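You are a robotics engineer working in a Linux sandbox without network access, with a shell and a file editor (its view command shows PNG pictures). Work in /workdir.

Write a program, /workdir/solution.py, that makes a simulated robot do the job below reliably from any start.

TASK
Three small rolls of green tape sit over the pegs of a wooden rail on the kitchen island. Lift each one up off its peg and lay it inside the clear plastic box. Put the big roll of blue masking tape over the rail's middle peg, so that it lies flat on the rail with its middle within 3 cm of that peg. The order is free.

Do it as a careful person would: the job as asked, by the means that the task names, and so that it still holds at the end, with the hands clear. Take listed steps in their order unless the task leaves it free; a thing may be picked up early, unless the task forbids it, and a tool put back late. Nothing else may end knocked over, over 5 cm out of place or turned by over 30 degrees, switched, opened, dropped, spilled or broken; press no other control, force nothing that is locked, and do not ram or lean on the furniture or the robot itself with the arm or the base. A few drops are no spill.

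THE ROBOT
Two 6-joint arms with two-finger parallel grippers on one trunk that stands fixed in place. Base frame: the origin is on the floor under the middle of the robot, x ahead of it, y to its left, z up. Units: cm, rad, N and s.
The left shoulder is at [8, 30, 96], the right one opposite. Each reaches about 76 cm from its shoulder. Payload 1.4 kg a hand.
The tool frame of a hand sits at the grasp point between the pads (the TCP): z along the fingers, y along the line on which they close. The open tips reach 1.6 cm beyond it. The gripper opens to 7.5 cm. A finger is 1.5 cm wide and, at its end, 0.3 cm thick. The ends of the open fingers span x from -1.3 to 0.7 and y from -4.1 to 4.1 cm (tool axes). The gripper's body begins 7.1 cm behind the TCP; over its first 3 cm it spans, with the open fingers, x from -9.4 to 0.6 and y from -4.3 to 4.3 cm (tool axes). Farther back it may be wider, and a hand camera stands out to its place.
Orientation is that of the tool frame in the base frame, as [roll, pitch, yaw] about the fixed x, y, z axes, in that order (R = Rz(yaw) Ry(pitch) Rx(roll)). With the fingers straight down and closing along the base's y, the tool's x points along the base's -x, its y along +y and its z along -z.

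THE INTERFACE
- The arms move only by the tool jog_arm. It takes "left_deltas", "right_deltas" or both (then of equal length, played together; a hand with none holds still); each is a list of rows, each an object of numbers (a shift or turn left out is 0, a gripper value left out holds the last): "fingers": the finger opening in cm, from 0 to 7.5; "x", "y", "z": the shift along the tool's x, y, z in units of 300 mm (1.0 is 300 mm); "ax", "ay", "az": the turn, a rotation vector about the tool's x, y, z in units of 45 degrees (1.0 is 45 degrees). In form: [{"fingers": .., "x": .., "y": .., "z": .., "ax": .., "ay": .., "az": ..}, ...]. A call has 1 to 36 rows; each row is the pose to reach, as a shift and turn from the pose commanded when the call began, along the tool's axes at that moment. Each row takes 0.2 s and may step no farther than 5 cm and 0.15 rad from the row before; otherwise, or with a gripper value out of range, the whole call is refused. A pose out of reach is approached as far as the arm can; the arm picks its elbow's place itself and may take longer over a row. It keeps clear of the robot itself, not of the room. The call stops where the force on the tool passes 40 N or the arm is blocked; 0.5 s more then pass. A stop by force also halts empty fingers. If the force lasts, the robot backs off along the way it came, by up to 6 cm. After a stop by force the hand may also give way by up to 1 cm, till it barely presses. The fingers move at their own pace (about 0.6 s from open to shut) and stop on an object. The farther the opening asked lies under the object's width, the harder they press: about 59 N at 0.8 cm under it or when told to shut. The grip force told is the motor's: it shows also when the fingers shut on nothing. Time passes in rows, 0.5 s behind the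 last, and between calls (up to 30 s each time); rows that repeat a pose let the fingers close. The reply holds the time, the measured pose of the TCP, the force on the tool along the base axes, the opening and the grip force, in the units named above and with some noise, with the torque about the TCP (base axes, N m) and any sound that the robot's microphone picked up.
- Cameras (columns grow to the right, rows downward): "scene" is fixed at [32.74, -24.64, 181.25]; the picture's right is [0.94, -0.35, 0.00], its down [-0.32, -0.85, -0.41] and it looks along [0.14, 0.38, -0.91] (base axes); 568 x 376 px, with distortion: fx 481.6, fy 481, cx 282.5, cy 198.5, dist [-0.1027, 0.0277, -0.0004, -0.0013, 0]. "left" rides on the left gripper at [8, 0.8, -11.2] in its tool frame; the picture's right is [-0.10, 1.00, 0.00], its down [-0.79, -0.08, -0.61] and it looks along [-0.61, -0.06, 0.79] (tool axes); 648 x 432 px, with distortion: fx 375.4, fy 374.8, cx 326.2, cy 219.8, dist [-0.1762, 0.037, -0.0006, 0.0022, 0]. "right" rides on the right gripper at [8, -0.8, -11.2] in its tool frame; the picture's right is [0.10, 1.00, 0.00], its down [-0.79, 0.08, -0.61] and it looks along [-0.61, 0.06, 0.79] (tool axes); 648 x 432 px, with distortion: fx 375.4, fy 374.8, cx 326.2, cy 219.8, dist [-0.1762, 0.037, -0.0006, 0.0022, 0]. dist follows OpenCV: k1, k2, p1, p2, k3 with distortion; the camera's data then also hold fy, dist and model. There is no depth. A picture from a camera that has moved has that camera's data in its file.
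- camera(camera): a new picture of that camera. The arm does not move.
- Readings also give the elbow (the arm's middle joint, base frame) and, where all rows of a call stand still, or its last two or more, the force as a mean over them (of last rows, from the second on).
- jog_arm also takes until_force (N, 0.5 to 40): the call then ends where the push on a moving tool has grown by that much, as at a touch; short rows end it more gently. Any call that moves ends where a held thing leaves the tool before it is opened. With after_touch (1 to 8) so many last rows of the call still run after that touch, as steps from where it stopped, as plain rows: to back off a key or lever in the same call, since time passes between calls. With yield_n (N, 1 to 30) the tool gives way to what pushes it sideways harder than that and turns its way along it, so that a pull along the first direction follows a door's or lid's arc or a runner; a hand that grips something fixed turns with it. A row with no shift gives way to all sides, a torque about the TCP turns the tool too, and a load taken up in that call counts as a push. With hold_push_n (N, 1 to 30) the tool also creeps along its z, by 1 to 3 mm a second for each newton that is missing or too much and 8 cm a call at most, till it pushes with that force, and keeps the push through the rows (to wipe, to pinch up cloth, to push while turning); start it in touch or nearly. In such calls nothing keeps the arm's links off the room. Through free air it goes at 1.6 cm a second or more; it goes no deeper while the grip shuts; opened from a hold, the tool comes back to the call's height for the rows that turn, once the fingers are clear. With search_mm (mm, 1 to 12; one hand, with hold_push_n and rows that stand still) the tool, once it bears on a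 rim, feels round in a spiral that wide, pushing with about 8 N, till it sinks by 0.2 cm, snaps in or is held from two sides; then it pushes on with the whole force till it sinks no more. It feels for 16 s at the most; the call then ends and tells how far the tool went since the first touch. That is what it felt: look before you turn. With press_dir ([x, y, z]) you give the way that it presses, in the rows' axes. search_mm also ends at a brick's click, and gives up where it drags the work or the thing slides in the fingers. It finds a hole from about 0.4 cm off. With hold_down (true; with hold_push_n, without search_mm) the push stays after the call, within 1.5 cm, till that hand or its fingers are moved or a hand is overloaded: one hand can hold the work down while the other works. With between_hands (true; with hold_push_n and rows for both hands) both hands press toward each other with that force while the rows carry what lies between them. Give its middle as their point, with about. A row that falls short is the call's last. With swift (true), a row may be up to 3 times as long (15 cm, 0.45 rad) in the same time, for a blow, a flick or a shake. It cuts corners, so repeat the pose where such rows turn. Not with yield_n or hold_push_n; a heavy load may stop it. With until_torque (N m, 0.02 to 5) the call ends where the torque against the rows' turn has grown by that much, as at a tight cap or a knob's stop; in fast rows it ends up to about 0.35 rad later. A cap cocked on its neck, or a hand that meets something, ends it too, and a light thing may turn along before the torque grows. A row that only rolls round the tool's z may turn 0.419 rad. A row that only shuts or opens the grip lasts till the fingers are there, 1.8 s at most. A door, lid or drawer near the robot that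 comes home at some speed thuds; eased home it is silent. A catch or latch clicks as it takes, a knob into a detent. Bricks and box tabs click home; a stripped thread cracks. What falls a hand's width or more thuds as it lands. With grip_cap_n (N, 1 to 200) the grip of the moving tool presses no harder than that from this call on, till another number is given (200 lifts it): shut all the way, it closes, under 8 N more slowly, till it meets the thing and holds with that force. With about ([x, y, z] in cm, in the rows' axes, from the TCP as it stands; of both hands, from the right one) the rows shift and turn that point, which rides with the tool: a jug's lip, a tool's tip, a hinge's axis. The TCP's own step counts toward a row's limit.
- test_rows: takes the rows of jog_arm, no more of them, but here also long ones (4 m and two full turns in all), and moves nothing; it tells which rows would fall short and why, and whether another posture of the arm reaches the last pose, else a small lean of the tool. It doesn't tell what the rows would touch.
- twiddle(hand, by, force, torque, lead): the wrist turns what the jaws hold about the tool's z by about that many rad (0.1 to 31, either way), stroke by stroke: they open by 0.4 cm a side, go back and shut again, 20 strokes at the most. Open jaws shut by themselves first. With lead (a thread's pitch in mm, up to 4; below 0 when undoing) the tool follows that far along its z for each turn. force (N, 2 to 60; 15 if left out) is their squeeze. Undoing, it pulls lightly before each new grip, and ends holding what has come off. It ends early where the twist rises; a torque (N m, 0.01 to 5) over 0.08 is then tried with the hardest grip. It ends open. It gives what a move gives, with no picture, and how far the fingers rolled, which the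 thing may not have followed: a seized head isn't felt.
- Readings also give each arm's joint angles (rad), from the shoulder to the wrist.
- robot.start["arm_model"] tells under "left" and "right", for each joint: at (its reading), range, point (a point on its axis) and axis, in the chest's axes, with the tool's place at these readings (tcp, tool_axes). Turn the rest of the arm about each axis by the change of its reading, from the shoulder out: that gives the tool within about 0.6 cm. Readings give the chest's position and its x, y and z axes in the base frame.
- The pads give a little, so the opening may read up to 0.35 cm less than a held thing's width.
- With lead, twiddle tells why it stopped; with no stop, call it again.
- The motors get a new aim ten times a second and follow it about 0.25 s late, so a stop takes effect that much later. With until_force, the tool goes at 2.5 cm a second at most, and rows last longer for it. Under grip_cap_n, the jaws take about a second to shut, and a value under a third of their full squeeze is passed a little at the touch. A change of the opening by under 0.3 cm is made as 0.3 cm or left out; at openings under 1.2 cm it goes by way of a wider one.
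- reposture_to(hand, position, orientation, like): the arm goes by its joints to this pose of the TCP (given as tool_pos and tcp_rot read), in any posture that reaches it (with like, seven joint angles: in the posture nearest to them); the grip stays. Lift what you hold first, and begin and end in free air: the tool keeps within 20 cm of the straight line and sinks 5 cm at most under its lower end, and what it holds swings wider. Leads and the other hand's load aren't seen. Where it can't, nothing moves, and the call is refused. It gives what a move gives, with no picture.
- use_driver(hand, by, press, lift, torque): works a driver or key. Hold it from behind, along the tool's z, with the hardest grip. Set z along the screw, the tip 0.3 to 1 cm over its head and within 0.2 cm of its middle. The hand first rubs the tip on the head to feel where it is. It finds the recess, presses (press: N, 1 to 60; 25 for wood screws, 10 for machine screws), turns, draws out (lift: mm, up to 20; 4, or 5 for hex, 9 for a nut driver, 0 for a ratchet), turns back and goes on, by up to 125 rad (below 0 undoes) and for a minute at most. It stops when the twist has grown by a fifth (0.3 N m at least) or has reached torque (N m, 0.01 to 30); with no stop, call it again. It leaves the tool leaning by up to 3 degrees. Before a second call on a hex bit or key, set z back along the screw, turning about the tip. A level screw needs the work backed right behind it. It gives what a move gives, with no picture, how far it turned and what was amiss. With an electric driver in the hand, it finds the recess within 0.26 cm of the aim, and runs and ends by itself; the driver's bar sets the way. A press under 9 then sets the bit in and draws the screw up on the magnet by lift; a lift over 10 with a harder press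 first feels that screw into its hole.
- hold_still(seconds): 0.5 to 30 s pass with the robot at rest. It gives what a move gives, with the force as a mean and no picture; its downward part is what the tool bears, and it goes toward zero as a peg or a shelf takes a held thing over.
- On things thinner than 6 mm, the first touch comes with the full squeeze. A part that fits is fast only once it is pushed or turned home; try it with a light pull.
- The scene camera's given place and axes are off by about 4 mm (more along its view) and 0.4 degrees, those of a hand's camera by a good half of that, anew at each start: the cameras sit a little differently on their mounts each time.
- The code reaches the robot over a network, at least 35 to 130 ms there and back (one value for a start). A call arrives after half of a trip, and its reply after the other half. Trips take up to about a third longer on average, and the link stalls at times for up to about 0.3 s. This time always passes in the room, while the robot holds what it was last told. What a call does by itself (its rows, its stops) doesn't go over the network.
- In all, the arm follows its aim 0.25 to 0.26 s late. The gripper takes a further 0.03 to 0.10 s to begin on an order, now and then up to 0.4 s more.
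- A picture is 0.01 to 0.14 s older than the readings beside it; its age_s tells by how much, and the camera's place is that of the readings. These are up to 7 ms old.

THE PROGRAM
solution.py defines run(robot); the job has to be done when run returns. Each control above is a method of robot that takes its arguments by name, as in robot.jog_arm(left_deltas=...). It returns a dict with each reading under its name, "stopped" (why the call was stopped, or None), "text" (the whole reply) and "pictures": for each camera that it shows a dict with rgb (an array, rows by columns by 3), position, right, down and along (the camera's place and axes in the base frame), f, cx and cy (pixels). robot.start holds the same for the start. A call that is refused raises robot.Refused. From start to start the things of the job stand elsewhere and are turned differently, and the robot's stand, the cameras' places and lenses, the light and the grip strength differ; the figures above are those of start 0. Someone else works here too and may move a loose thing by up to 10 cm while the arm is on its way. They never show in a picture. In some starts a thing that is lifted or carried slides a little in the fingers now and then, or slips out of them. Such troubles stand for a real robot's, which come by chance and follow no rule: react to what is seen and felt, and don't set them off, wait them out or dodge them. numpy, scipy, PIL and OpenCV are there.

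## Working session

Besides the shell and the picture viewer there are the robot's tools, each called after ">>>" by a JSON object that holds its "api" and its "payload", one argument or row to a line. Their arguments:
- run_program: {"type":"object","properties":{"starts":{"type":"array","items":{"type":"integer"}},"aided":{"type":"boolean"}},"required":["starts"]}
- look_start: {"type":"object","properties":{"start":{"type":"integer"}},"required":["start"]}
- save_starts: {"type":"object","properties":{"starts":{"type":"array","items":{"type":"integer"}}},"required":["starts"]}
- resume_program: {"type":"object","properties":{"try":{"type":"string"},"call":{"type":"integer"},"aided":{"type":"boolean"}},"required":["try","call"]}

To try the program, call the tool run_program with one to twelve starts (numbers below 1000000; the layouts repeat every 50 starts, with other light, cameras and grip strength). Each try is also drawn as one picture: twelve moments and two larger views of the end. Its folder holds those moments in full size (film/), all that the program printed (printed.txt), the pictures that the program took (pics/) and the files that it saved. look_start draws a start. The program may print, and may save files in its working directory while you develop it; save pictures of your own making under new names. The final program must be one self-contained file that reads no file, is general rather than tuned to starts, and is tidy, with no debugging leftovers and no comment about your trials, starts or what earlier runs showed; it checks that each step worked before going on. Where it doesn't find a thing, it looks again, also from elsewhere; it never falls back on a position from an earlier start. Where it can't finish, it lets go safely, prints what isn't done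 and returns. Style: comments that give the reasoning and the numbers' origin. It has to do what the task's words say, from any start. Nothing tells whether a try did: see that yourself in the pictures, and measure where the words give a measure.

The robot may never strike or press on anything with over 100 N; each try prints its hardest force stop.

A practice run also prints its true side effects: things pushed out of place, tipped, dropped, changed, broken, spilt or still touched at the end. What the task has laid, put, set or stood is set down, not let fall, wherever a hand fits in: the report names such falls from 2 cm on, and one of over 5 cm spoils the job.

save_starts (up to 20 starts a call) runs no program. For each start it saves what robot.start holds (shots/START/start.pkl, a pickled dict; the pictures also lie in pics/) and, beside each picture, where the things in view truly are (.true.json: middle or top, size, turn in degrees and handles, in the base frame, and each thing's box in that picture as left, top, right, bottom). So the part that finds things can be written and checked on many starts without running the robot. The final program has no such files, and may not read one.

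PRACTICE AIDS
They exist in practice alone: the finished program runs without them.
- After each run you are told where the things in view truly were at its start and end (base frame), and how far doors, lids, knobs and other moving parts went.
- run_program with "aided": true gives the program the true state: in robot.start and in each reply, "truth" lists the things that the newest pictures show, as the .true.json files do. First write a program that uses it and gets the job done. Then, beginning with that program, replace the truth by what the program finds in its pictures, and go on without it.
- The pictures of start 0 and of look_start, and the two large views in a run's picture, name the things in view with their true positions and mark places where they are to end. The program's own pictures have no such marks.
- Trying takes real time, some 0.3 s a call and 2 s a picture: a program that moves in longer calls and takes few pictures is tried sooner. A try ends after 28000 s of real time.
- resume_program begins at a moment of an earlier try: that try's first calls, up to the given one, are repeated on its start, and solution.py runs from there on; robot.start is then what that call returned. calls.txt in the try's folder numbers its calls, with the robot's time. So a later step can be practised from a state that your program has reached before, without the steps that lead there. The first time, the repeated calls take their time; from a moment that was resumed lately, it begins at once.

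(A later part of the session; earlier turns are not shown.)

```bash
cd /workdir && ls src dev && cat build.sh && cat src/a_base.py && cat src/c_arm.py
```

```text
dev:
cam.py
crops.py
dbg.py
fit1.py
fit2.py
kin.py
lib.py
mkbox.py
mont.py
nt.sh
pics.py
probe.py
probe_err.py
sheet.py
steps.py
t_24.py
t_40.py
t_40b.py
t_40c.py
t_47.py
t_box.py
t_box2.py
t_box3.py
t_cal.py
t_cal2.py
t_cal3.py
t_cal4.py
t_drift.py
t_drift2.py
t_err.py
t_gather.py
t_like.py
t_lin.py
t_map.py
t_model.py
t_mount.py
t_p2.py
t_plan.py
t_play.py
t_pose.py
t_prior.py
t_prof.py
t_rail.py
t_rail2.py
t_rail3.py
t_rail4.py
t_rail5.py
t_rail6.py
t_rail7.py
t_rail8.py
t_railcol.py
t_sbox.py
t_sc2.py
t_scene.py
t_seq.py
t_things.py
t_things2.py
t_tip.py
v_rail.py
x2.py
x3.py
x4.py
x5.py
x_core.py
x_help.py

src:
a_base.py
b_vision.py
c_arm.py
d_scene.py
e_plan.py
f_task.py
#!/bin/bash
# build.sh dbg|final
cd /workdir
python3 - "$1" <<'PY'
import sys,glob
s='\n\n\n'.join(open(f).read().strip('\n') for f in sorted(glob.glob('src/[a-z]_*.py')))+'\n'
if sys.argv[1]=='final': s=''.join(l for l in s.splitlines(True) if not l.rstrip().endswith('# DBG'))
else: s+=open('dev/dbg.py').read()
open('solution.py','w').write(s); compile(s,'solution.py','exec'); print(len(s.splitlines()),'lines')
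PY
"""Move three green tape rolls from their pegs into the clear box, then ring the middle peg
with the blue roll.

The scene camera tells roughly where things are. Every grasp and every placing is then aimed
with the hand's own camera, because the arm's readings are off by several degrees, while the
camera rides with the fingers.

Over the rail the hand has to lean far forward to reach, and round a roll the fingers are too
wide for the box. So each green roll is taken across its middle off the peg, set down on the
island, and taken again by its wall with a steep hand, which fits down to the box's floor.

Units: cm, N and s; angles in rad unless noted.
"""
from collections import namedtuple
from itertools import permutations, product

import cv2
import numpy as np
from scipy.optimize import least_squares
from scipy.spatial.transform import Rotation

UP = np.array([0.0, 0.0, 1.0])

# Measured sizes of the island and of the things of the job.
TABLE = 88.85                       # height of the island's top
RAIL_TOP = TABLE + 3.75
RAIL_HALF = np.array([13.0, 3.0])   # half length and half width
PEG_PITCH = 8.0
PEG_TOP = RAIL_TOP + 2.7
BOX_RIM = TABLE + 5.85              # height of the middle of the rim's bead
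BOX_FLOOR = TABLE + 0.35
BOX_HALF = np.array([8.1, 4.5])     # half length and half width over the rim
BOX_FLOOR_HALF = np.array([6.8, 3.25])
BOX_CORNER = 2.2                    # radius of the rim's corners
# The box's rim and its tub from outside, each between two outlines (half sizes, corner, height).
BOX_PARTS = [[((8.08, 4.48), 2.4, BOX_RIM + 0.15), ((8.08, 4.48), 2.4, BOX_RIM - 0.2)],
             [((7.65, 4.05), 2.0, BOX_RIM - 0.2), ((7.05, 3.53), 1.7, TABLE + 0.2)]]

# What the arms can reach of the island, as a centre and a reach in x and y.
WORK_AREA = (np.array([58.0, 0.0, 0.0]), (30.0, 56.0))

# A kind of roll: how many there are, outer radius, half height, radius at which its colour ends
# inside, and the weights of red, green and blue that make its colour stand out from wood, grey
# and the pale blue floor.
Roll = namedtuple("Roll", "name number radius half bore weights")
GREEN = Roll("green roll", 3, 3.08, 0.95, 2.02, (-0.7, 1.0, -0.3))
BLUE = Roll("blue roll", 1, 4.70, 1.80, 3.80, (0.0, -1.0, 1.0))


# ---------------------------------------------------------------- geometry

def turn(vector):
    """Rotation matrix of a rotation vector."""
    return Rotation.from_rotvec(vector).as_matrix()


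def turn_of(matrix):
    """Rotation vector of a rotation matrix."""
    return Rotation.from_matrix(matrix).as_rotvec()


def norm(vector):
    return float(np.linalg.norm(vector))


def heading(angle):
    return np.stack([np.cos(angle), np.sin(angle), 0 * angle], -1)


def at_height(point, z):
    return np.array([point[0], point[1], z])


def apart(a, b):
    """Distance of two points as seen from above."""
    return norm(a[:2] - b[:2])


def tilt_of(axis):
    """Angle between a roll's axis and the vertical."""
    return float(np.arccos(min(1.0, abs(axis[2]))))


def tipping(axis):
    """The shortest rotation that takes the vertical to an axis."""
    return Rotation.align_vectors([axis], [UP])[0].as_matrix()


def hand_axes(azimuth, pitch):
    """Tool axes with a level closing line and the fingers leaning toward azimuth by pitch."""
    azimuth, pitch = np.broadcast_arrays(azimuth, pitch)
    z = np.sin(pitch)[..., None] * heading(azimuth) - np.cos(pitch)[..., None] * UP
    y = heading(azimuth + np.pi / 2)
    return np.stack([np.cross(y, z), y, z], -1)


def rounded_distance(xy, half, corner):
    """Signed distance from a rounded rectangle about the origin, negative inside."""
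    d = np.abs(xy) - (half - corner)
    return np.linalg.norm(np.maximum(d, 0), axis=-1) + np.minimum(d.max(-1), 0) - corner


class Place(namedtuple("Place", "centre yaw")):
    """Where the box or the rail stands; yaw is the direction of its length."""

    @property
    def axes(self):
        return turn(self.yaw * UP)

    def local(self, points):
        return ((points - self.centre) @ self.axes)[..., :2]

    def to_room(self, points):
        return self.centre + points @ self.axes.T

    def carry(self, point, before):
        """Where a point is that has ridden along from an earlier place to this one."""
        return self.centre + self.axes @ before.axes.T @ (point - before.centre)


# ---------------------------------------------------------------- the arms

class Trouble(Exception):
    """A step did not work out; the caller may look again and retry."""


def straight(start, end, step=2.0):
    """Poses on the straight way between two; the last comes twice, to let the arm catch up."""
    way, swing = end[0] - start[0], turn_of(start[1].T @ end[1])
    count = int(np.clip(np.ceil(max(norm(way) / step, norm(swing) / 0.08)), 1, 35))
    shares = np.r_[np.arange(1, count + 1) / count, 1.0]
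    return [(start[0] + way * share, start[1] @ turn(swing * share)) for share in shares]


class Arm:
    """One arm, moved and read in the scene camera's frame.

    The readings' error behaves like fixed offsets of the six joints. These, and the shift of
    the scene camera's frame, are estimated from the rolls that the hand's camera sees.
    """

    OPEN = 7.5
    BORNE = 2.5         # a hand that stands this far above its command rests on something

    def __init__(self, robot, side):
        self.robot, self.side = robot, side
        model = robot.start["arm_model"][side]
        chest = np.array(robot.start["chest position"])
        self.real = [i for i, axis in enumerate(model["axis"]) if norm(axis) > 0.5]
        self.zero = np.array(model["at"])[self.real]
        self.pivots = np.array(model["point"])[self.real] + chest
        hinges = np.array(model["axis"])[self.real]
        self.hinges = hinges / np.linalg.norm(hinges, axis=1, keepdims=True)
        u, _, vt = np.linalg.svd(np.array(model["tool_axes"]).T)
        self.tool = (np.array(model["tcp"]) + chest, u @ vt)
        # Plans stay off the joints' ends, which leaves room for corrections. The elbow (third
        # joint) is straight at 0.2 rad, where the arm can't correct its reach at all.
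        self.limits = np.array(model["range"])[self.real] + [0.07, -0.07]
        self.limits[2, 0] = 0.6
        self.mount, self.mount_support = np.zeros(3), 0.0
        self.error = np.zeros(9)                        # six joint offsets, then the shift
        self.doubt = self.first_doubt = self.doubt_at_start()
        self.read(robot.start)
        self.command = self.reading

    # ---- kinematics

    def chain(self, joints):
        """Tool place, tool axes, and the joints' pivots and hinges at one or many postures."""
        angles = joints - self.zero
        rotation = np.broadcast_to(np.eye(3), angles.shape[:-1] + (3, 3))
        shift, pivots, hinges = 0.0, [], []
        for i, (hinge, pivot) in enumerate(zip(self.hinges, self.pivots)):
            pivots.append(rotation @ pivot + shift)
            hinges.append(rotation @ hinge)
            spin, angle = np.cross(np.eye(3), hinge), angles[..., i, None, None]
            bend = np.eye(3) + np.sin(angle) * spin + (1 - np.cos(angle)) * (spin @ spin)
            rotation = rotation @ bend
            shift = pivots[-1] - rotation @ pivot
        return (rotation @ self.tool[0] + shift, rotation @ self.tool[1],
                np.stack(pivots, -2), np.stack(hinges, -2))

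    def bearing(self, points):
        """Direction of points from the shoulder."""
        way = points - self.pivots[0]
        return np.arctan2(way[..., 1], way[..., 0])

    def solve_all(self, tcps, axes, slack=0.0):
        """Joint readings that truly put the tool at many poses; NaN where out of reach."""
        limits = self.limits + slack * np.array([-1, 1])
        limits[2, 0] -= 4 * slack + self.error[2]
        joints = np.tile([0.0, 0.7, 1.0, 0.9, np.pi / 2, 0.0], (len(tcps), 1))
        joints[:, 0] = self.bearing(tcps) * self.hinges[0, 2]
        last = np.full(len(tcps), np.inf)
        busy = np.arange(len(tcps))
        for _ in range(40):
            if not len(busy):
                break
            at, rotation, pivots, hinges = self.chain(joints[busy] + self.error[:6])
            # A turn is weighed as the way of a point 20 cm out.
            miss = np.c_[tcps[busy] - self.error[6:] - at,
                         20 * turn_of(axes[busy] @ rotation.swapaxes(1, 2))]
            size = np.linalg.norm(miss, axis=1)
            effect = np.concatenate([np.cross(hinges, at[:, None] - pivots), 20 * hinges], 2)
            damped = effect @ effect.swapaxes(1, 2) + 0.3 * np.eye(6)
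            step = np.linalg.solve(damped, effect @ miss[..., None])
            step = step[..., 0] / np.maximum(1, np.abs(step).max(1) / 0.4)
            joints[busy] = np.clip(joints[busy] + step, *limits.T)
            going = (size > 0.03) & (np.abs(last[busy] - size) > 0.005)
            last[busy] = size
            busy = busy[going]
        joints[last > 0.05] = np.nan
        return joints

    def solve(self, tcp, axes):
        """Joint readings for one pose; the room that plans leave may be used here."""
        joints = self.solve_all(tcp[None], axes[None], slack=0.05)[0]
        if np.isnan(joints[0]):
            raise Trouble("a pose is out of reach")
        return joints

    def reaches(self, tcps, axes):
        """Whether the tool can be put at each of many places, with one or as many turns."""
        return ~np.isnan(self.solve_all(tcps, np.broadcast_to(axes, (len(tcps), 3, 3)))[:, 0])

    def doubt_at_start(self):
        """Covariance of the error before anything is seen.

        Single joints may be off by 6 degrees, but with the fingers down in front of the
        shoulder their effects on the fingertips cancel to within about 5 mm.
        """
        doubt = np.diag(np.r_[np.radians([1.5, 4, 6, 6, 2.5, 3.5]), 0.8, 0.8, 0.3] ** 2)
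        posture = self.solve(at_height(self.pivots[1] + [37, 0, 0], 90), hand_axes(0.0, 0.0))
        at, _, pivots, hinges = self.chain(posture)
        effect = np.c_[np.cross(hinges, at - pivots).T, np.zeros((3, 3))]
        gain = doubt @ effect.T @ np.linalg.inv(effect @ doubt @ effect.T + 0.5 ** 2 * np.eye(3))
        return doubt - gain @ effect @ doubt

    def doubt_again(self):
        """Let the next views overrule what was learnt; a moved roll may have misled it."""
        self.doubt = self.doubt + 0.5 * self.first_doubt

    def correction(self, error):
        """Rotation and shift that take what is read in this posture to what is true."""
        at, axes, _, _ = self.chain(np.array([self.joints, self.joints + error[:6]]))
        rotation = axes[1] @ axes[0].T
        return rotation, at[1] + error[6:] - rotation @ at[0]

    def read(self, reply):
        self.reading = (np.array(reply[f"{self.side}_tool_pos"], float),
                        Rotation.from_euler("xyz", reply[f"{self.side}_tcp_rot"]).as_matrix())
        self.joints = np.array(reply[f"{self.side}_joint angles"])[self.real]
        self.gap = reply[f"{self.side}_finger_gap"]
        self.force = np.array(reply[f"{self.side}_contact_force"])
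        self.update_pose()

    def update_pose(self):
        rotation, shift = self.correction(self.error)
        self.tcp, self.axes = rotation @ self.reading[0] + shift, rotation @ self.reading[1]

    def lag(self):
        """How far the tool stands off its command."""
        return self.reading[0] - self.command[0]

    # ---- seeing

    def look(self):
        """A picture of the hand's camera, with the camera's best known place."""
        # On its soft joints the hand can swing on for 0.6 s after the readings have come to rest.
        self.read(self.robot.hold_still(seconds=0.8))
        view = View(self.robot.camera(camera=self.side)["pictures"][self.side])
        if self.gap > self.OPEN - 0.1 and self.mount_support < 0.9:
            offset, support = camera_offset(view, *self.reading)
            if support > max(self.mount_support, 0.6):
                self.mount, self.mount_support = offset, support
        view.given = (view.position + self.reading[1] @ self.mount, view.axes)
        self.place_camera(view)
        return view

    def place_camera(self, view):
        rotation, shift = self.correction(self.error)
        view.position, view.axes = rotation @ view.given[0] + shift, view.given[1] @ rotation.T

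    def expect(self, view, marks):
        """Where known rolls show in a view, going by the error that fits them all best.

        The green rolls look alike and the error can move one onto its neighbour, so they are
        sought together: likely errors are drawn at random, each round closer to the best ones.
        """
        _, _, pivots, hinges = self.chain(self.joints + self.error[:6])
        root = np.linalg.cholesky(self.doubt)
        turns = root[:6].T @ hinges
        shifts = root[:6].T @ np.cross(hinges, view.position - pivots) + root[6:].T
        random = np.random.default_rng(0)
        mean, spread = np.zeros(9), 1.5 * np.eye(9)
        for blur in (0.8, 0.5, 0.3, 0.2):
            trials = random.multivariate_normal(mean, spread, 2500)
            rotations, eyes = turn(trials @ turns), view.position + trials @ shifts
            score = -0.002 * (trials ** 2).sum(1)
            for roll, centre, axis, _ in marks:
                points, tangents = roll_outline(roll, centre, axis, view.position, 16)
                width = blur * view.pixels_per_cm(centre)
                band = 0.8 * width * view.outward(points, tangents)[1]
                purity = cv2.GaussianBlur(view.purity[roll], (0, 0), 0.6 * width)
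                pixels = view.project(view.position + (points - eyes[:, None]) @ rotations)
                score += (sample(purity, pixels - band) - sample(purity, pixels + band)).mean(1)
            order = np.argsort(-score)[:50]
            mean = (trials[order[0]] + trials[order].mean(0)) / 2
            spread = 1.5 * np.cov(trials[order].T)
        rotation, eye = rotations[order[0]], eyes[order[0]]
        return [mark._replace(centre=view.position + (mark.centre - eye) @ rotation,
                              axis=mark.axis @ rotation) for mark in marks]

    def learn(self, view, pairs):
        """Refine the arm's error from (sighting, known roll) pairs, unless they defy belief."""
        root = np.linalg.cholesky(self.doubt)
        rotation, shift = self.correction(self.error)
        centres = (np.array([seen.centre for seen, _ in pairs]) - shift) @ rotation
        axes = np.array([seen.axis for seen, _ in pairs]) @ rotation
        known = np.array([mark.centre for _, mark in pairs])
        # Within 24 cm, an outline gives a roll's place to 1.5 mm and its tilt to 0.01 rad.
        far = np.maximum(1, np.linalg.norm(known - view.position, axis=1) / 24)[:, None]
        weight = np.ones((len(pairs), 1))

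        def misfit(change):
            rotation, shift = self.correction(self.error + root @ change)
            return np.c_[(centres @ rotation.T + shift - known) / (0.15 * far ** 2),
                         (axes @ rotation.T)[:, :2] / (0.01 * far)]

        for _ in range(4):
            fit = least_squares(lambda change: np.r_[(weight * misfit(change)).ravel(), change],
                                np.zeros(9), method="lm")
            weight = 1 / np.sqrt(1 + (misfit(fit.x) ** 2).sum(1, keepdims=True) / 25)
        note("    learn", norm(fit.x), weight.ravel(), np.degrees((self.error + root @ fit.x)[:6]), (self.error + root @ fit.x)[6:])  # DBG
        if norm(fit.x) < 5.5:
            self.error = self.error + root @ fit.x
            self.doubt = root @ np.linalg.inv(fit.jac.T @ fit.jac) @ root.T
            self.place_camera(view)
            self.update_pose()

    def sight(self, rolls):
        """Look, correct the arm's error by the known rolls in view, and return the view."""
        view = self.look()
        # Only rolls that lie flat, and not in a stack, have a well known height and tilt.
        marks = [mark for mark in rolls if tilt_of(mark.axis) < 0.01
                 and sum(apart(mark.centre, other.centre) < 5.5 for other in rolls) == 1
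                 and 8 < (mark.centre - view.position) @ view.axes[2] < 45]
        pairs = []
        for mark, guess in zip(marks, self.expect(view, marks)):
            if view.shows(guess.centre):
                seen = find_roll(view, guess, 1.2)
                note("    mark", mark.roll.name[0], mark.centre, seen.centre - mark.centre, seen.axis[:2], seen.support)  # DBG
                if seen.support > 0.65:
                    pairs.append((seen, mark))
        if pairs:
            self.learn(view, pairs)
        return view

    # ---- moving

    def play(self, poses, fingers=None, **options):
        """Run through poses given as readings; returns whether it got to the last one."""
        origin, axes = self.command
        rows = []
        for at, rotation in poses:
            values = np.r_[(at - origin) @ axes / 30, turn_of(axes.T @ rotation) / (np.pi / 4)]
            row = dict(zip(("x", "y", "z", "ax", "ay", "az"), values.tolist()))
            rows.append(row if fingers is None else dict(row, fingers=float(fingers)))
        before = self.joints
        reply = self.robot.jog_arm(**{f"{self.side}_deltas": rows}, **options)
        self.read(reply)
        # Play and sag change with the posture: by about 1 degree and 3 mm over a long move.
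        way = min(1.0, norm(self.joints - before))
        self.doubt = self.doubt + way * np.diag(np.repeat([0.003, 0.012, 0.2], 3) ** 2)
        arrived = not reply["stopped"] and "out of reach" not in reply["text"]
        self.command = poses[-1] if arrived else self.reading
        note("   ", self.side[0], len(rows), "at", self.tcp, "lag", self.reading[0] - poses[-1][0], "F", self.force, "gap", self.gap, reply["stopped"] or "", "" if arrived else "SHORT")  # DBG
        return arrived

    def shift_to(self, tcp, axes=None, step=2.0, **options):
        """Move straight by what the tool still lacks to this pose.

        The way is added to the present command, so joint friction makes the move fall short
        rather than overshoot, and calling again closes in on the pose.
        """
        origin, start = self.command
        way = (tcp - self.tcp) @ self.correction(self.error)[0]
        end = start if axes is None else start @ self.axes.T @ axes
        return self.play(straight(self.command, (origin + way, end), step), **options)

    def settle(self, tcp, axes, within=0.15, tries=4, **options):
        """Close in on a pose; stops pushing where something holds the tool back."""
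        for _ in range(tries):
            if norm(tcp - self.tcp) < within and norm(turn_of(self.axes.T @ axes)) < 0.025:
                return True
            if not self.shift_to(tcp, axes, **options):
                break
            # Friction alone holds the tool back by 1.5 cm at most.
            if norm(self.lag()) > 1.8:
                break
        return norm(tcp - self.tcp) < within

    def lower_to(self, tcp, axes):
        """Go down in short steps, as far as the pose or till something bears the hand.

        A hand that is borne stays above its command. So does one that friction holds, by up to
        1.7 cm, which is why more is asked where no touch is expected yet.
        """
        for _ in range(12):
            left = self.tcp[2] - tcp[2]
            if left < 0.15 or self.lag()[2] > (1.6 if left < 0.7 else self.BORNE):
                break
            # The last bit goes slowly, and straight down, so as not to scrape.
            aim = at_height(tcp if left > 0.7 else self.tcp, self.tcp[2] - min(left, 2.0))
            if not self.shift_to(aim, axes, step=0.8 if left > 2.5 else 0.4):
                break

    def rise_to(self, height):
        """Go straight up; the shoulder makes good what friction or the reach's end takes off."""
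        if self.tcp[2] < height - 0.7:
            self.shift_to(at_height(self.tcp, height), step=1.0)
        for _ in range(2):
            if self.tcp[2] < height - 0.7:
                posture = self.raised(self.joints, height - self.tcp[2] - min(self.lag()[2], 0))
                self.play(straight(self.command, self.chain(posture)[:2], 1.0))

    def relax(self):
        """Give up most of a push, so that the soft joints don't spring on when it ends."""
        lag = self.lag()
        if norm(lag) > 0.6:
            self.play([(self.reading[0] - lag * 0.4 / norm(lag), self.command[1])] * 2)

    def raised(self, joints, height):
        """A posture with the tool higher, by the shoulder alone, which keeps the reach."""
        at, _, pivots, hinges = self.chain(joints)
        lever = np.cross(hinges[1], at - pivots[1])[2]
        return joints + np.clip(height / lever, -0.12, 0.12) * np.eye(6)[1]

    def swing_to(self, tcp, axes, **options):
        """Go to a pose with all joints together, so that none can meet its end on the way.

        Friction lets the hand hang up to 2 cm low meanwhile, enough to hook a carried roll on a
        peg. So it rises first and comes down last.
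        """
        goal = self.solve(tcp, axes)
        start, end = self.raised(self.joints, 3.5), self.raised(goal, 3.5)
        for count in range(2, 150):
            share = np.linspace(0, 1, count)
            share += 0.6 * (3 * share ** 2 - 2 * share ** 3 - share)        # gentle at both ends
            at, rotations = self.chain(start + np.outer(share, end - start))[:2]
            at[:, 2] = np.maximum(at[:, 2], at[0, 2] + share * (at[-1, 2] - at[0, 2]))   # no dip
            swings = turn_of(rotations[:-1].swapaxes(1, 2) @ rotations[1:])
            if np.linalg.norm([np.diff(at, axis=0) / 4.0, swings / 0.13], axis=2).max() < 1:
                break
        arc = list(zip(at, rotations))
        poses = straight(self.command, arc[0]) + arc[1:] + straight(arc[-1], self.chain(goal)[:2])
        all(self.play(poses[i:i + 36], **options) for i in range(0, len(poses), 36))
        if norm(self.tcp - tcp) > 4.5:
            raise Trouble(f"the {self.side} arm was stopped on its way")

    def set_fingers(self, gap, rows=5, **options):
        """Open or shut the fingers; they need up to a second to begin and get there."""
        self.play([self.command] * rows, fingers=gap, **options)
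```

```bash
cd /workdir && cat src/e_plan.py && cat src/f_task.py
```

```text
# ---------------------------------------------------------------- planning

# A way to take a roll. The tool's point pad is put out from the roll's axis along the closing
# line and up from its middle. The fingers come down at opening, shut to about width and let go
# at release. The hand would like to lean by pitch.
Grip = namedtuple("Grip", "pad out up opening width release pitch")
ACROSS = Grip(np.array([0.0, 0.0, 0.9]), 0.0, 0.4, 7.5, 6.05, 7.5, 0.5)
# A finger is a wedge that points straight down when the hand leans by 0.33 rad. It goes 1.35 cm
# into a green roll, starting in the middle of the hole, and 2.3 cm into the blue one.
GREEN_WALL = Grip(np.array([-0.4, 0.0, 0.55]), 2.3, GREEN.half, 4.2, 1.55, 2.6, 0.33)
BLUE_WALL = Grip(np.array([-0.65, 0.0, -0.4]), 4.15, BLUE.half, 3.8, 1.1, 2.8, 0.33)

PITCHES = np.radians(np.arange(5, 66, 5))           # of the hand against the roll's axis
SWINGS = np.radians(np.arange(-100, 101, 10))       # about that axis, from the shoulder's bearing
LEANS = np.radians([-20, -10, 0, 10, 20])           # of hand and roll together, outward

# A hold: the tool's place and axes in the roll's frame (origin in its middle, z along its axis).
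Hold = namedtuple("Hold", "tcp axes")
Load = namedtuple("Load", "arm roll grip hold")
Goal = namedtuple("Goal", "point cost")             # point: under the middle of the roll
# frame: the axes of the roll's frame where it is taken or laid.
Plan = namedtuple("Plan", "cost arm hold frame goal")


def carry_height(roll):
    """Height of a carried roll's middle: 2 cm clear of the pegs, the highest things about."""
    return PEG_TOP + 2.0 + roll.half


def finger_points(gap):
    """Points on the edges of both fingers, in tool axes."""
    z = np.arange(1.6, -7.2, -0.5)
    back = np.interp(-z, [-1.6, 0, 3, 7.1], [-0.7, -1.7, -4.2, -9.4])
    thickness = np.interp(-z, [-1.6, 0, 3, 6], [0.3, 0.45, 1.2, 2.2])
    return np.vstack([np.column_stack([x, side * (gap / 2 + out), z])
                      for x in (0.65 + 0 * z, (back + 0.65) / 2, back)
                      for side in (1, -1) for out in (0 * z, thickness)])


# Balls (x, y, z, radius) round the camera, its mount and the front of the gripper's body.
BULK = np.array([[8.0, y, -11.2, 1.8] for y in (-0.8, 0.8)] + [[4.5, 0.0, -12.5, 2.0]]
                + [[x, y, -8.1, 1.0] for x in (-8.4, -4.0, 0.4) for y in (-4, -2, 0, 2, 4)])


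def rate(arm, scene, roll, centre, tcps, axes, gap):
    """Cost of tool poses that take or leave a roll at centre; inf where they won't do."""
    shape = tcps.shape[:-1]
    tcps, axes = tcps.reshape(-1, 3), axes.reshape(-1, 3, 3)
    cost = np.zeros(len(tcps))
    # The hand must reach the pose and rise from it without turning. A nearly straight elbow
    # follows small corrections badly.
    for lift in (carry_height(roll) - centre[2], 0.0):
        fit = np.isfinite(cost)
        elbow = arm.solve_all(tcps[fit] + lift * UP, axes[fit])[:, 2] + arm.error[2]
        cost[fit] += np.where(np.isnan(elbow), np.inf, np.maximum(1.0 - elbow, 0) ** 2)
    fit = np.isfinite(cost)
    if fit.any():
        cost[fit] += crowding(scene, roll, centre, tcps[fit], axes[fit], gap)
    return cost.reshape(shape)


def crowding(scene, roll, centre, tcps, axes, gap):
    """For each pose, a cost that grows as the hand nears things; inf where it would touch."""
    fingers, bulk = (tcps[:, None] + points @ axes.swapaxes(1, 2)
                     for points in (finger_points(gap), BULK[:, :3]))
    rooms = [(bulk[..., 2] - BULK[:, 3] - TABLE).min(1)]
    boxed = scene.in_box(centre)
    for block in scene.blocks():
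        room = (block.distance(bulk) - BULK[:, 3]).min(1)
        # The fingers needn't keep off the roll itself, its peg or whatever it lies on.
        in_the_way = (block.top > centre[2] - roll.half + 0.5
                      and apart(block.place.centre, centre) > 1.8)
        if boxed and block.place is scene.box:
            # The light box and the rolls in it give way, so the fingers may come closer to them.
            room = np.minimum(room, scene.room_in_box(fingers).min(1) + 0.5)
        elif in_the_way and block.distance(centre) < 12:
            room = np.minimum(room, block.distance(fingers).min(1) + (1.0 if boxed else 0.0))
        rooms.append(room)
    rooms = np.array(rooms)
    cost = np.where(rooms.min(0) > 0.2, (np.maximum(1.5 - rooms, 0) ** 2).sum(0), np.inf)
    # Other things are known from their colour alone. They may be stains or shadows, so they
    # make a pose dear but don't rule it out.
    room = (scene.room_from_others(bulk) - BULK[:, 3]).min(1)
    if not boxed and not scene.over_rail(centre):
        room = np.minimum(room, scene.room_from_others(fingers).min(1))
    return cost + 3 * np.clip(1.5 - room, 0, 1.5) ** 2


def holds_of(grip, side):
    """The holds of a grip, one for each pitch; side tells which wall lies between the fingers."""
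    axes = hand_axes(0.0, PITCHES)
    return Hold(np.array([0.0, side * grip.out, grip.up]) - axes @ grip.pad, axes)


def rate_frames(arm, scene, roll, centres, frames, holds, gap):
    """Best cost of each hold over frames (by lean and swing), and the frames that give it."""
    tcps = centres[:, None, None] + holds.tcp @ frames.swapaxes(-1, -2)
    axes = frames[:, :, None] @ holds.axes
    cost = rate(arm, scene, roll, centres[len(centres) // 2], tcps, axes, gap)
    # A roll that is let go with its edge down still drops by the rest of the way.
    drop = centres[:, 2] - centres[:, 2].min()
    cost += 0.2 * SWINGS[:, None] ** 2 + 1.2 * drop[:, None, None] ** 2
    cost = cost.reshape(-1, len(holds.tcp))
    return cost.min(0), frames.reshape(-1, 3, 3)[cost.argmin(0)]


def rate_taking(arm, scene, seen, holds, gap):
    frames = tipping(seen.axis) @ turn(np.outer(arm.bearing(seen.centre) + SWINGS, UP))
    return rate_frames(arm, scene, seen.roll, seen.centre[None], frames[None], holds, gap)


def rate_laying(arm, scene, roll, goal, holds, gap):
    bearing = arm.bearing(goal.point)
    leans = turn(np.outer(LEANS, heading(bearing - np.pi / 2)))
    frames = leans[:, None] @ turn(np.outer(bearing + SWINGS, UP))
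    centres = goal.point + np.outer(half_height(roll, leans[:, :, 2]), UP)
    cost, frames = rate_frames(arm, scene, roll, centres, frames, holds, gap)
    return cost + goal.cost, frames


def can_carry(arm, roll, points, pitch):
    """Whether an arm can hold a roll at carrying height over each point, pointing straight out."""
    tcps = points * [1, 1, 0] + (carry_height(roll) + roll.half) * UP
    return arm.reaches(tcps, hand_axes(arm.bearing(points), pitch))


def cheapest(arm, roll, goals):
    """The goals worth rating for an arm; it reaches farthest with the hand well forward."""
    points = np.array([goal.point for goal in goals]).reshape(-1, 3)
    near = np.any([can_carry(arm, roll, points, pitch) for pitch in np.radians([30, 70])], 0)
    return sorted((goal for goal, fit in zip(goals, near) if fit), key=lambda goal: goal.cost)[:40]


def plan_taking(arms, scene, seen, grip, goals):
    """The cheapest way to take a roll such that it can be laid at one of the goals, or None."""
    best = Plan(np.inf, None, None, None, None)
    for arm, side in product(arms, (1, -1) if grip.out else (1,)):
        holds = holds_of(grip, side)
        taking, frames = rate_taking(arm, scene, seen, holds, grip.opening)
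        taking += (PITCHES - grip.pitch) ** 2
        for goal in cheapest(arm, seen.roll, goals):
            worth = np.flatnonzero(taking + goal.cost < best.cost)
            if not len(worth):
                break
            some = Hold(holds.tcp[worth], holds.axes[worth])
            total = taking[worth] + rate_laying(arm, scene, seen.roll, goal, some, grip.release)[0]
            if total.min() < best.cost:
                i = worth[total.argmin()]
                best = Plan(total.min(), arm, Hold(holds.tcp[i], holds.axes[i]), frames[i], goal)
    return best if best.arm else None


def hardship(arms, scene, seen, grip):
    """How hard a roll is to take at all."""
    holds = holds_of(grip, 1)
    return min(rate_taking(arm, scene, seen, holds, grip.opening)[0].min() for arm in arms)


def plan_laying(arm, scene, roll, hold, gap, goals):
    """The cheapest way to lay a roll that is in the hand at one of the goals, or None."""
    best = Plan(np.inf, None, None, None, None)
    holds = Hold(hold.tcp[None], hold.axes[None])
    for goal in cheapest(arm, roll, goals):
        if goal.cost < best.cost:
            cost, frames = rate_laying(arm, scene, roll, goal, holds, gap)
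            if cost[0] < best.cost:
                best = Plan(cost[0], arm, hold, frames[0], goal)
    return best if best.arm else None


def box_goals(scene):
    """Two rolls fit side by side on the box's floor; the third goes on top of them."""
    inside = [seen.centre for seen in scene.rolls_of(GREEN, boxed=True)]
    middle = at_height(scene.box.centre, BOX_FLOOR)
    ends = [middle + way * 3.5 * heading(scene.box.yaw) for way in (1, -1)]
    free = [end for end in ends
            if all(apart(end, centre) > 2 * GREEN.radius - 0.4 for centre in inside)]
    stacks = [at_height(centre, centre[2] + GREEN.half) for centre in inside]
    if len(inside) > 1:
        stacks = [at_height(np.mean(inside, 0), max(stack[2] for stack in stacks))]
    places = [(end, 0.0) for end in free] + [(stack, 4.0 if free else 0.0) for stack in stacks]
    # Where the hand can't get all the way down, the roll is let go a little higher.
    return [Goal(point + drop * UP, cost + 2 * drop ** 2)
            for point, cost in places for drop in (0, 1, 2, 3)]


def island_goals(scene, roll, near):
    """Free spots to set a roll down; the more room and the nearer to a point, the cheaper."""
    spots = scene.grid[::4, ::4].reshape(-1, 3)
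    room = np.min([block.distance(spots + UP) for block in scene.blocks()]
                  + [scene.on_map(scene.to_things, spots, 0.0)], 0) - roll.radius
    edge = scene.on_map(scene.to_edge, spots, 0.0) - roll.radius
    # A roll that slips out of the fingers can land several cm away, so the edge is shunned.
    cost = 0.2 * np.maximum(3.5 - room, 0) ** 2 + 0.05 * np.maximum(9 - edge, 0) ** 2
    cost += 0.02 * np.linalg.norm(spots - near, axis=1)
    fit = (room > 1.5) & (edge > 1.5)
    return [Goal(spot, total) for spot, total in zip(spots[fit], cost[fit])]


def staging_goals(arms, scene, seen, grip, goals):
    """Free spots for a roll, each with the cost of bringing it on, by a grip, to the goals."""
    stages = island_goals(scene, seen.roll, seen.centre)
    spots = np.array([stage.point for stage in stages]).reshape(-1, 3)
    onward = np.full(len(stages), np.inf)
    for arm in arms:
        laying = np.full(len(PITCHES), np.inf)
        for goal, side in product(cheapest(arm, seen.roll, goals)[:6], (1, -1)):
            costs, _ = rate_laying(arm, scene, seen.roll, goal, holds_of(grip, side), grip.release)
            laying = np.minimum(laying, costs)
        # 1.5 cm farther out, so that a roll which lands a little off is still within reach.
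        farther = spots + 1.5 * heading(arm.bearing(spots))
        for pitch, cost in zip(PITCHES, laying + (PITCHES - grip.pitch) ** 2):
            if np.isfinite(cost):
                fit = can_carry(arm, seen.roll, farther, pitch)
                onward[fit] = np.minimum(onward[fit], cost)
    return [Goal(stage.point, stage.cost + cost)
            for stage, cost in zip(stages, onward) if np.isfinite(cost)]
# ---------------------------------------------------------------- the job

class Job:
    """Looks at the scene, moves one roll, and looks again, till nothing is left to do."""

    HOVER = 3.5         # over a grasp, the fingertips are then 1 cm or more above the roll
    SQUEEZE = 40        # N; firm for rolls of a few grams, and it leaves them round
    EASY = 3.5          # a dearer plan brings the hand within millimetres of something
    CLEAR = 99.5        # with the tool this high, the fingertips pass over all that is here

    def __init__(self, robot):
        self.robot = robot
        self.arms = [Arm(robot, side) for side in ("left", "right")]
        self.scene = None
        self.load = None                    # a Load while a roll is in a hand
        self.laid = 0                       # green rolls that were let go inside the box
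        self.staged = 0                     # moves in a row that ended on the island
        self.setbacks = 0                   # failures since the last move that worked

    # ---- looking

    @staticmethod
    def park(arm):
        """Up and out to the side, where the arm hides nothing from the scene camera."""
        arm.rise_to(Job.CLEAR)
        out = np.sign(arm.pivots[0, 1])
        rest = np.array([24.0, 46.0 * out, 104.0])
        if norm(arm.tcp - rest) > 5:
            arm.swing_to(rest, hand_axes(0.8 * out, 0.45), fingers=Arm.OPEN)
        # Folded up, the arm is within 4 mm of its command, so more than that was lost in a stop.
        if norm(arm.lag()) > 0.7:
            arm.command = arm.reading

    def overview(self):
        return View(self.robot.camera(camera="scene")["pictures"]["scene"])

    def watch(self, arm, point, azimuth, height=102.0, steepest=20):
        """Look at a point from well above everything, with the hand as steep as it can be."""
        pitches = np.radians(np.arange(steepest, 61, 5))
        for way in (azimuth, arm.bearing(point)):
            # The camera sees best what lies a little ahead of the fingers.
            ahead = (0.5 + pitches) * (height - 94.0)
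            tcps = at_height(point, height) - np.outer(ahead, heading(way))
            axes = hand_axes(way, pitches)
            fit = np.flatnonzero(arm.reaches(tcps, axes))
            if len(fit):
                arm.swing_to(tcps[fit[0]], axes[fit[0]], fingers=Arm.OPEN)
                # Without the rail, the rolls' heights are guesses and would mislead the arm.
                return arm.sight(self.scene.rolls if self.scene.rail else [])
        raise Trouble("no place to look from is within reach")

    def missing(self):
        """Names of the things of the job that aren't accounted for."""
        scene = self.scene
        # The top roll in the box can hide one under it, so those laid there count as well.
        greens = max(len(scene.rolls_of(GREEN, boxed=True)), self.laid)
        greens += len(scene.rolls_of(GREEN, boxed=False))
        seen = {"the rail": scene.rail, "the box": scene.box, "a green roll": greens >= 3,
                "the blue roll": any(seen.roll is BLUE for seen in scene.rolls)}
        return [name for name, found in seen.items() if not found]

    def survey(self):
        """Find the things with the scene camera; seek what it misses with the hands' cameras.

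        When the job is stuck the hands look round as well, which also tells them their errors.
        """
        for arm in self.arms:
            self.park(arm)
        self.scene = Scene(self.overview(), last=self.scene)
        tell(self.robot)  # DBG
        for arm in self.arms:
            for y in (40.0, 20.0, 0.0):
                if self.missing() or self.setbacks == 4:
                    note("MISSING", self.missing())  # DBG
                    point = np.array([56.0, y * np.sign(arm.pivots[0, 1]), TABLE])
                    view = self.watch(arm, point, arm.bearing(point), height=114.0, steepest=5)
                    self.scene.complete(Scene(view, slack=1.0))
            self.park(arm)
        if self.scene.rail is None:
            raise Trouble("the rail isn't seen")
        self.scene.map_island()

    @staticmethod
    def confirm(view, guess, reach):
        """A roll as a hand's view shows it near a guess; one that is nearly flat is flat."""
        seen = find_roll(view, guess, reach)
        if seen.support < 0.7:
            seen = best_supported([seen, find_tilted_roll(view, guess, reach)])
        note("   confirm", seen.centre, seen.centre - guess.centre, seen.axis[:2], seen.support)  # DBG
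        if seen.support < 0.55:
            raise Trouble(f"the {guess.roll.name} isn't where it was expected")
        return seen._replace(axis=UP) if tilt_of(seen.axis) < 0.09 else seen

    def follow_box(self, view, reach):
        """Put the box, and what is in it, where a hand's view shows it."""
        old = self.scene.box
        box, support = find_box(view, old, reach)
        note("   box seen", box.centre - old.centre, np.degrees(box.yaw - old.yaw), support)  # DBG
        # A fit of one side gives about 0.5; that can confirm a place, but not correct it.
        if support > 0.7:
            self.scene.move_box(box)
        elif support < 0.4 or apart(box.centre, old.centre) > 1.6:
            # From low down the box shows badly; the scene camera may see that it is still there.
            box, support = find_box(self.overview(), old, 1.0)
            note("   box from above", box.centre - old.centre, support)  # DBG
            if support < 0.6 or apart(box.centre, old.centre) > 1.0:
                raise Trouble("the box isn't where it was expected")

    def check_rail(self, view):
        """Check that the rail is still there. So low a view places it to about 2 cm only."""
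        old = self.scene.rail
        yaws = old.yaw + np.linspace(-0.3, 0.3, 13)
        rail, score = search_rail(view, (old.centre, (10.0, 10.0)), yaws)
        _, score_in_place = search_rail(view, (old.centre, (2.0, 2.0)), yaws)
        note("   rail seen", rail.centre - old.centre, np.degrees(rail.yaw - old.yaw), score, score_in_place)  # DBG
        # With an end out of view, the rail fits nearly as well when shifted by one peg.
        if apart(rail.centre, old.centre) > 3 and score > score_in_place + 0.25:
            self.scene.rail = rail
            raise Trouble("the rail isn't where it was expected")

    # ---- taking

    def take(self, target, grip, goals, plan):
        """Take a roll, by the plan's arm, and lift it."""
        arm = plan.arm
        # After a setback the roll is looked at from another side.
        azimuth = np.arctan2(*plan.frame[1::-1, 0]) + (0.0, 0.35, -0.35)[self.setbacks % 3]
        seen = self.confirm(self.watch(arm, target.centre, azimuth), target, 2.4)
        # What the arm can reach is only known now that its error is.
        plan = plan_taking([arm], self.scene, target._replace(axis=seen.axis), grip, goals)
        if plan is None:
            raise Trouble(f"the {target.roll.name} is out of this hand's reach")
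        note("TAKE", arm.side, target.roll.name, target.centre, "cost", plan.cost, "hold", plan.hold.tcp, "pitch", np.degrees(np.arccos(-plan.hold.axes[2, 2])), "az", np.degrees(np.arctan2(*plan.frame[1::-1, 0])), "goal", plan.goal.point)  # DBG
        axes, offset = plan.frame @ plan.hold.axes, plan.frame @ plan.hold.tcp
        lift = (carry_height(seen.roll) - seen.centre[2]) * UP
        arm.swing_to(seen.centre + offset + lift, axes,
                     fingers=grip.opening, grip_cap_n=self.SQUEEZE)
        for _ in range(3):
            arm.settle(seen.centre + offset + self.HOVER * UP, axes, within=0.25, tries=2)
            seen = self.confirm(arm.sight(self.scene.rolls), seen, 1.5)
            if apart(seen.centre + offset, arm.tcp) < 0.35:
                break
        arm.lower_to(seen.centre + offset, axes)
        if arm.lag()[2] < Arm.BORNE:
            arm.settle(seen.centre + offset, axes, within=0.3, tries=3)
        miss = arm.tcp - seen.centre - offset
        note("   grasp miss", miss @ plan.frame)  # DBG
        if miss[2] > 0.6 or norm(miss) > 1.0:
            raise Trouble("the fingers don't get down round the roll")
        arm.set_fingers(0.0, rows=7)
        if abs(arm.gap - grip.width) > 0.6:
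            arm.set_fingers(grip.opening)
            raise Trouble("the fingers didn't close on the roll as they should")
        self.scene.rolls = [other for other in self.scene.rolls if other is not target]
        self.load = Load(arm, seen.roll, grip, plan.hold)
        top = arm.tcp + lift
        arm.rise_to(top[2])
        self.check_hold(arm.look())
        if arm.tcp[2] < top[2] - 2.0:
            arm.lower_to(top - lift, axes)
            self.let_go()
            raise Trouble(f"the {seen.roll.name} doesn't come up")

    def check_grip(self):
        """Fingers that have closed well past the roll's width are empty."""
        if self.load.arm.gap < 0.7 * self.load.grip.width:
            self.load = None
            raise Trouble("the roll has slipped out of the fingers")

    def check_hold(self, view):
        """See how the roll sits in the fingers now; it may have slid since it was last seen."""
        self.check_grip()
        arm, roll, _, hold = self.load
        frame = arm.axes @ hold.axes.T
        guess = Sighting(roll, arm.tcp - frame @ hold.tcp, frame[:, 2], 0.0)
        seen = find_roll(view, guess, 1.8)
        if seen.support < 0.75:
            seen = best_supported([seen, find_tilted_roll(view, guess, 1.8)])
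        note("   hold", (seen.centre - guess.centre) @ frame, (seen.axis @ frame)[:2], seen.support, "gap", arm.gap)  # DBG
        if seen.support > 0.75:
            forward = np.cross(arm.axes[:, 1], seen.axis)
            forward /= norm(forward)
            frame = np.column_stack([forward, np.cross(seen.axis, forward), seen.axis])
            hold = Hold((arm.tcp - seen.centre) @ frame, frame.T @ arm.axes)
            self.load = self.load._replace(hold=hold)

    # ---- laying

    def choose(self, goals):
        arm, roll, grip, hold = self.load
        plan = plan_laying(arm, self.scene, roll, hold, grip.release, goals)
        if plan is None:
            raise Trouble(f"the {roll.name} can't be laid from this hold")
        note("LAY", plan.goal.point, "cost", plan.cost, "tilt", np.degrees(tilt_of(plan.frame[:, 2])), "az", np.degrees(np.arctan2(*plan.frame[1::-1, 0])))  # DBG
        return plan

    def aim(self, plan):
        """The tool's place and axes that lay the load by a plan, and its place when over that."""
        _, roll, _, hold = self.load
        tcp = plan.goal.point + half_height(roll, plan.frame[:, 2]) * UP + plan.frame @ hold.tcp
        lift = carry_height(roll) - roll.half - plan.goal.point[2]
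        return tcp, plan.frame @ hold.axes, tcp + lift * UP

    def carry(self, plan, back=0.0):
        """Bring the load over its goal, or up to so much farther back, and look from there."""
        arm = self.load.arm
        _, axes, over = self.aim(plan)
        spots = over + np.outer([back, back / 2], UP / 4 - at_height(plan.frame[:, 0], 0))
        arm.swing_to(next(iter(spots[arm.reaches(spots, axes)]), over), axes)
        self.check_grip()
        view = arm.sight(self.scene.rolls)
        self.check_hold(view)
        return view

    def set_down(self, plan, leeway):
        """Lower the load onto its goal and let go, unless it stops over leeway (cm) too high."""
        arm = self.load.arm
        tcp, axes, over = self.aim(plan)
        arm.settle(over, axes, within=0.3, tries=2)
        # Aiming a little too low makes sure of the touch; the soft joints press with 1 or 2 N.
        arm.lower_to(tcp - 0.3 * UP, axes)
        self.check_grip()
        note("   lay miss", (arm.tcp - tcp) @ plan.frame, "lag", arm.lag())  # DBG
        if arm.tcp[2] - tcp[2] > leeway:
            arm.relax()
            arm.rise_to(over[2])
            raise Trouble("something is in the way under the roll")
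        self.let_go()

    def let_go(self):
        """Open the fingers no farther than needed, and draw them straight up."""
        arm, _, grip, _ = self.load
        arm.relax()
        arm.set_fingers(max(grip.release, min(arm.gap + 1.0, Arm.OPEN)))
        self.load = None
        arm.rise_to(self.CLEAR)

    def lay_on_island(self, goals):
        plan = self.choose(goals)
        self.carry(plan)
        self.set_down(plan, 1.2)

    def lay_in_box(self, goals):
        # From right above, the box's near side is out of the picture.
        self.follow_box(self.carry(self.choose(goals), back=4.0), 2.5)
        plan, old = self.choose(box_goals(self.scene)), self.scene.box
        self.follow_box(self.carry(plan), 0.8)
        goal = Goal(self.scene.box.carry(plan.goal.point, old), 0.0)
        # A roll that comes down on another one is still well under the rim.
        self.set_down(plan._replace(goal=goal), 2.2)
        self.laid += 1

    def lay_on_rail(self, goals):
        plan = self.choose(goals)
        self.check_rail(self.carry(plan))
        self.set_down(plan, 1.2)

    def unload(self):
        """Set a roll that is still in a hand down on a spot that is seen to be free now."""
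        self.check_grip()
        arm, roll, _, _ = self.load
        view = self.overview()
        fresh = Scene(view, last=self.scene)
        fresh.complete(self.scene)          # the arm hides some things
        # The roll in the hand doesn't count.
        fresh.rolls = [seen for seen in fresh.rolls
                       if apart(view.behind(seen.centre, arm.tcp[2]), arm.tcp) > 7
                       or any(same(seen, known) for known in self.scene.rolls)]
        fresh.map_island()
        self.scene = fresh
        self.lay_on_island(island_goals(fresh, roll, arm.tcp))

    # ---- the steps

    def loose_rings(self):
        """The blue roll, unless it is seen flat on the rail and near the middle peg.

        Within 2 cm, which leaves 1 cm for the camera's error, it can't be resting on a peg.
        """
        return [seen for seen in self.scene.rolls if seen.roll is BLUE
                and (apart(seen.centre, self.scene.rail.centre) > 2 or tilt_of(seen.axis) > 0.09)]

    def moves(self):
        """The moves that would bring the job on, the best first: roll, grip, goals, way to lay."""
        scene, arms = self.scene, self.arms
        greens = scene.rolls_of(GREEN, boxed=False) if scene.box else []
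        pegged = [seen for seen in greens if scene.over_rail(seen.centre)]
        lying = [seen for seen in greens if not scene.over_rail(seen.centre)]
        for seen in lying:
            yield seen, GREEN_WALL, box_goals(scene), self.lay_in_box
        # The easiest first: each roll that is gone makes room for the fingers at the next.
        for seen in sorted(pegged, key=lambda seen: hardship(arms, scene, seen, ACROSS)) + lying:
            goals = staging_goals(arms, scene, seen, GREEN_WALL, box_goals(scene))
            yield seen, ACROSS, goals, self.lay_on_island
            if not scene.over_rail(seen.centre):
                yield seen, GREEN_WALL, goals, self.lay_on_island
        goals = [Goal(scene.rail.centre, 0.0)]
        if not any(scene.over_rail(seen.centre) for seen in scene.rolls_of(GREEN, boxed=False)):
            for seen in self.loose_rings():
                yield seen, BLUE_WALL, goals, self.lay_on_rail
                stages = staging_goals(arms, scene, seen, BLUE_WALL, goals)
                yield seen, BLUE_WALL, stages, self.lay_on_island

    def step(self):
        """Make the first move that has an easy plan, or else the first that has any.

        After every second setback the next one gets its turn.
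        """
        easy, hard, skip = [], [], self.setbacks // 2
        for target, grip, goals, lay in self.moves():
            plan = plan_taking(self.arms, self.scene, target, grip, goals)
            if plan:
                # Two rolls set down in a row show that nothing easier is to be had.
                fair = plan.cost < self.EASY or self.staged > 1
                (easy if fair else hard).append((target, grip, goals, plan, lay))
            if len(easy) > skip:
                break
        options = easy + hard
        if not options:
            raise Trouble("no move can be made")
        target, grip, goals, plan, lay = options[skip % len(options)]
        self.take(target, grip, goals, plan)
        lay(goals)
        self.setbacks, self.staged = 0, self.staged + 1 if lay == self.lay_on_island else 0

    def undone(self):
        """What the last survey shows to be left of the job."""
        if self.scene is None or self.scene.rail is None:
            return ["the rail isn't found"]
        left = [f"{name} isn't found" for name in self.missing()]
        left += ["a green roll isn't in the box"] * len(self.scene.rolls_of(GREEN, boxed=False))
        return left + ["the blue roll isn't on the middle peg"] * len(self.loose_rings())

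    def give_up(self):
        """Lower what is still held till it rests, let go, and take both hands clear."""
        if self.load:
            arm = self.load.arm
            arm.lower_to(at_height(arm.tcp, TABLE + 1), arm.axes)
            self.let_go()
        self.survey()


def run(robot):
    job = Job(robot)
    # The job takes seven moves; the other rounds are for slips and for things that were moved.
    for _ in range(30):
        try:
            if job.load:
                job.unload()
            job.survey()
            if not job.undone():
                print("Done.")
                return
            job.step()
        except (Trouble, robot.Refused) as trouble:
            note("TROUBLE", trouble)  # DBG
            print(f"Looking again: {trouble}.")
            job.setbacks += 1
            if job.setbacks > 8:
                break
            for arm in job.arms:
                arm.doubt_again()
    try:
        job.give_up()
    except (Trouble, robot.Refused) as trouble:
        print(f"Stopping: {trouble}.")
    undone = job.undone()
    print("Not done: " + "; ".join(undone) + "." if undone else "Done.")
```

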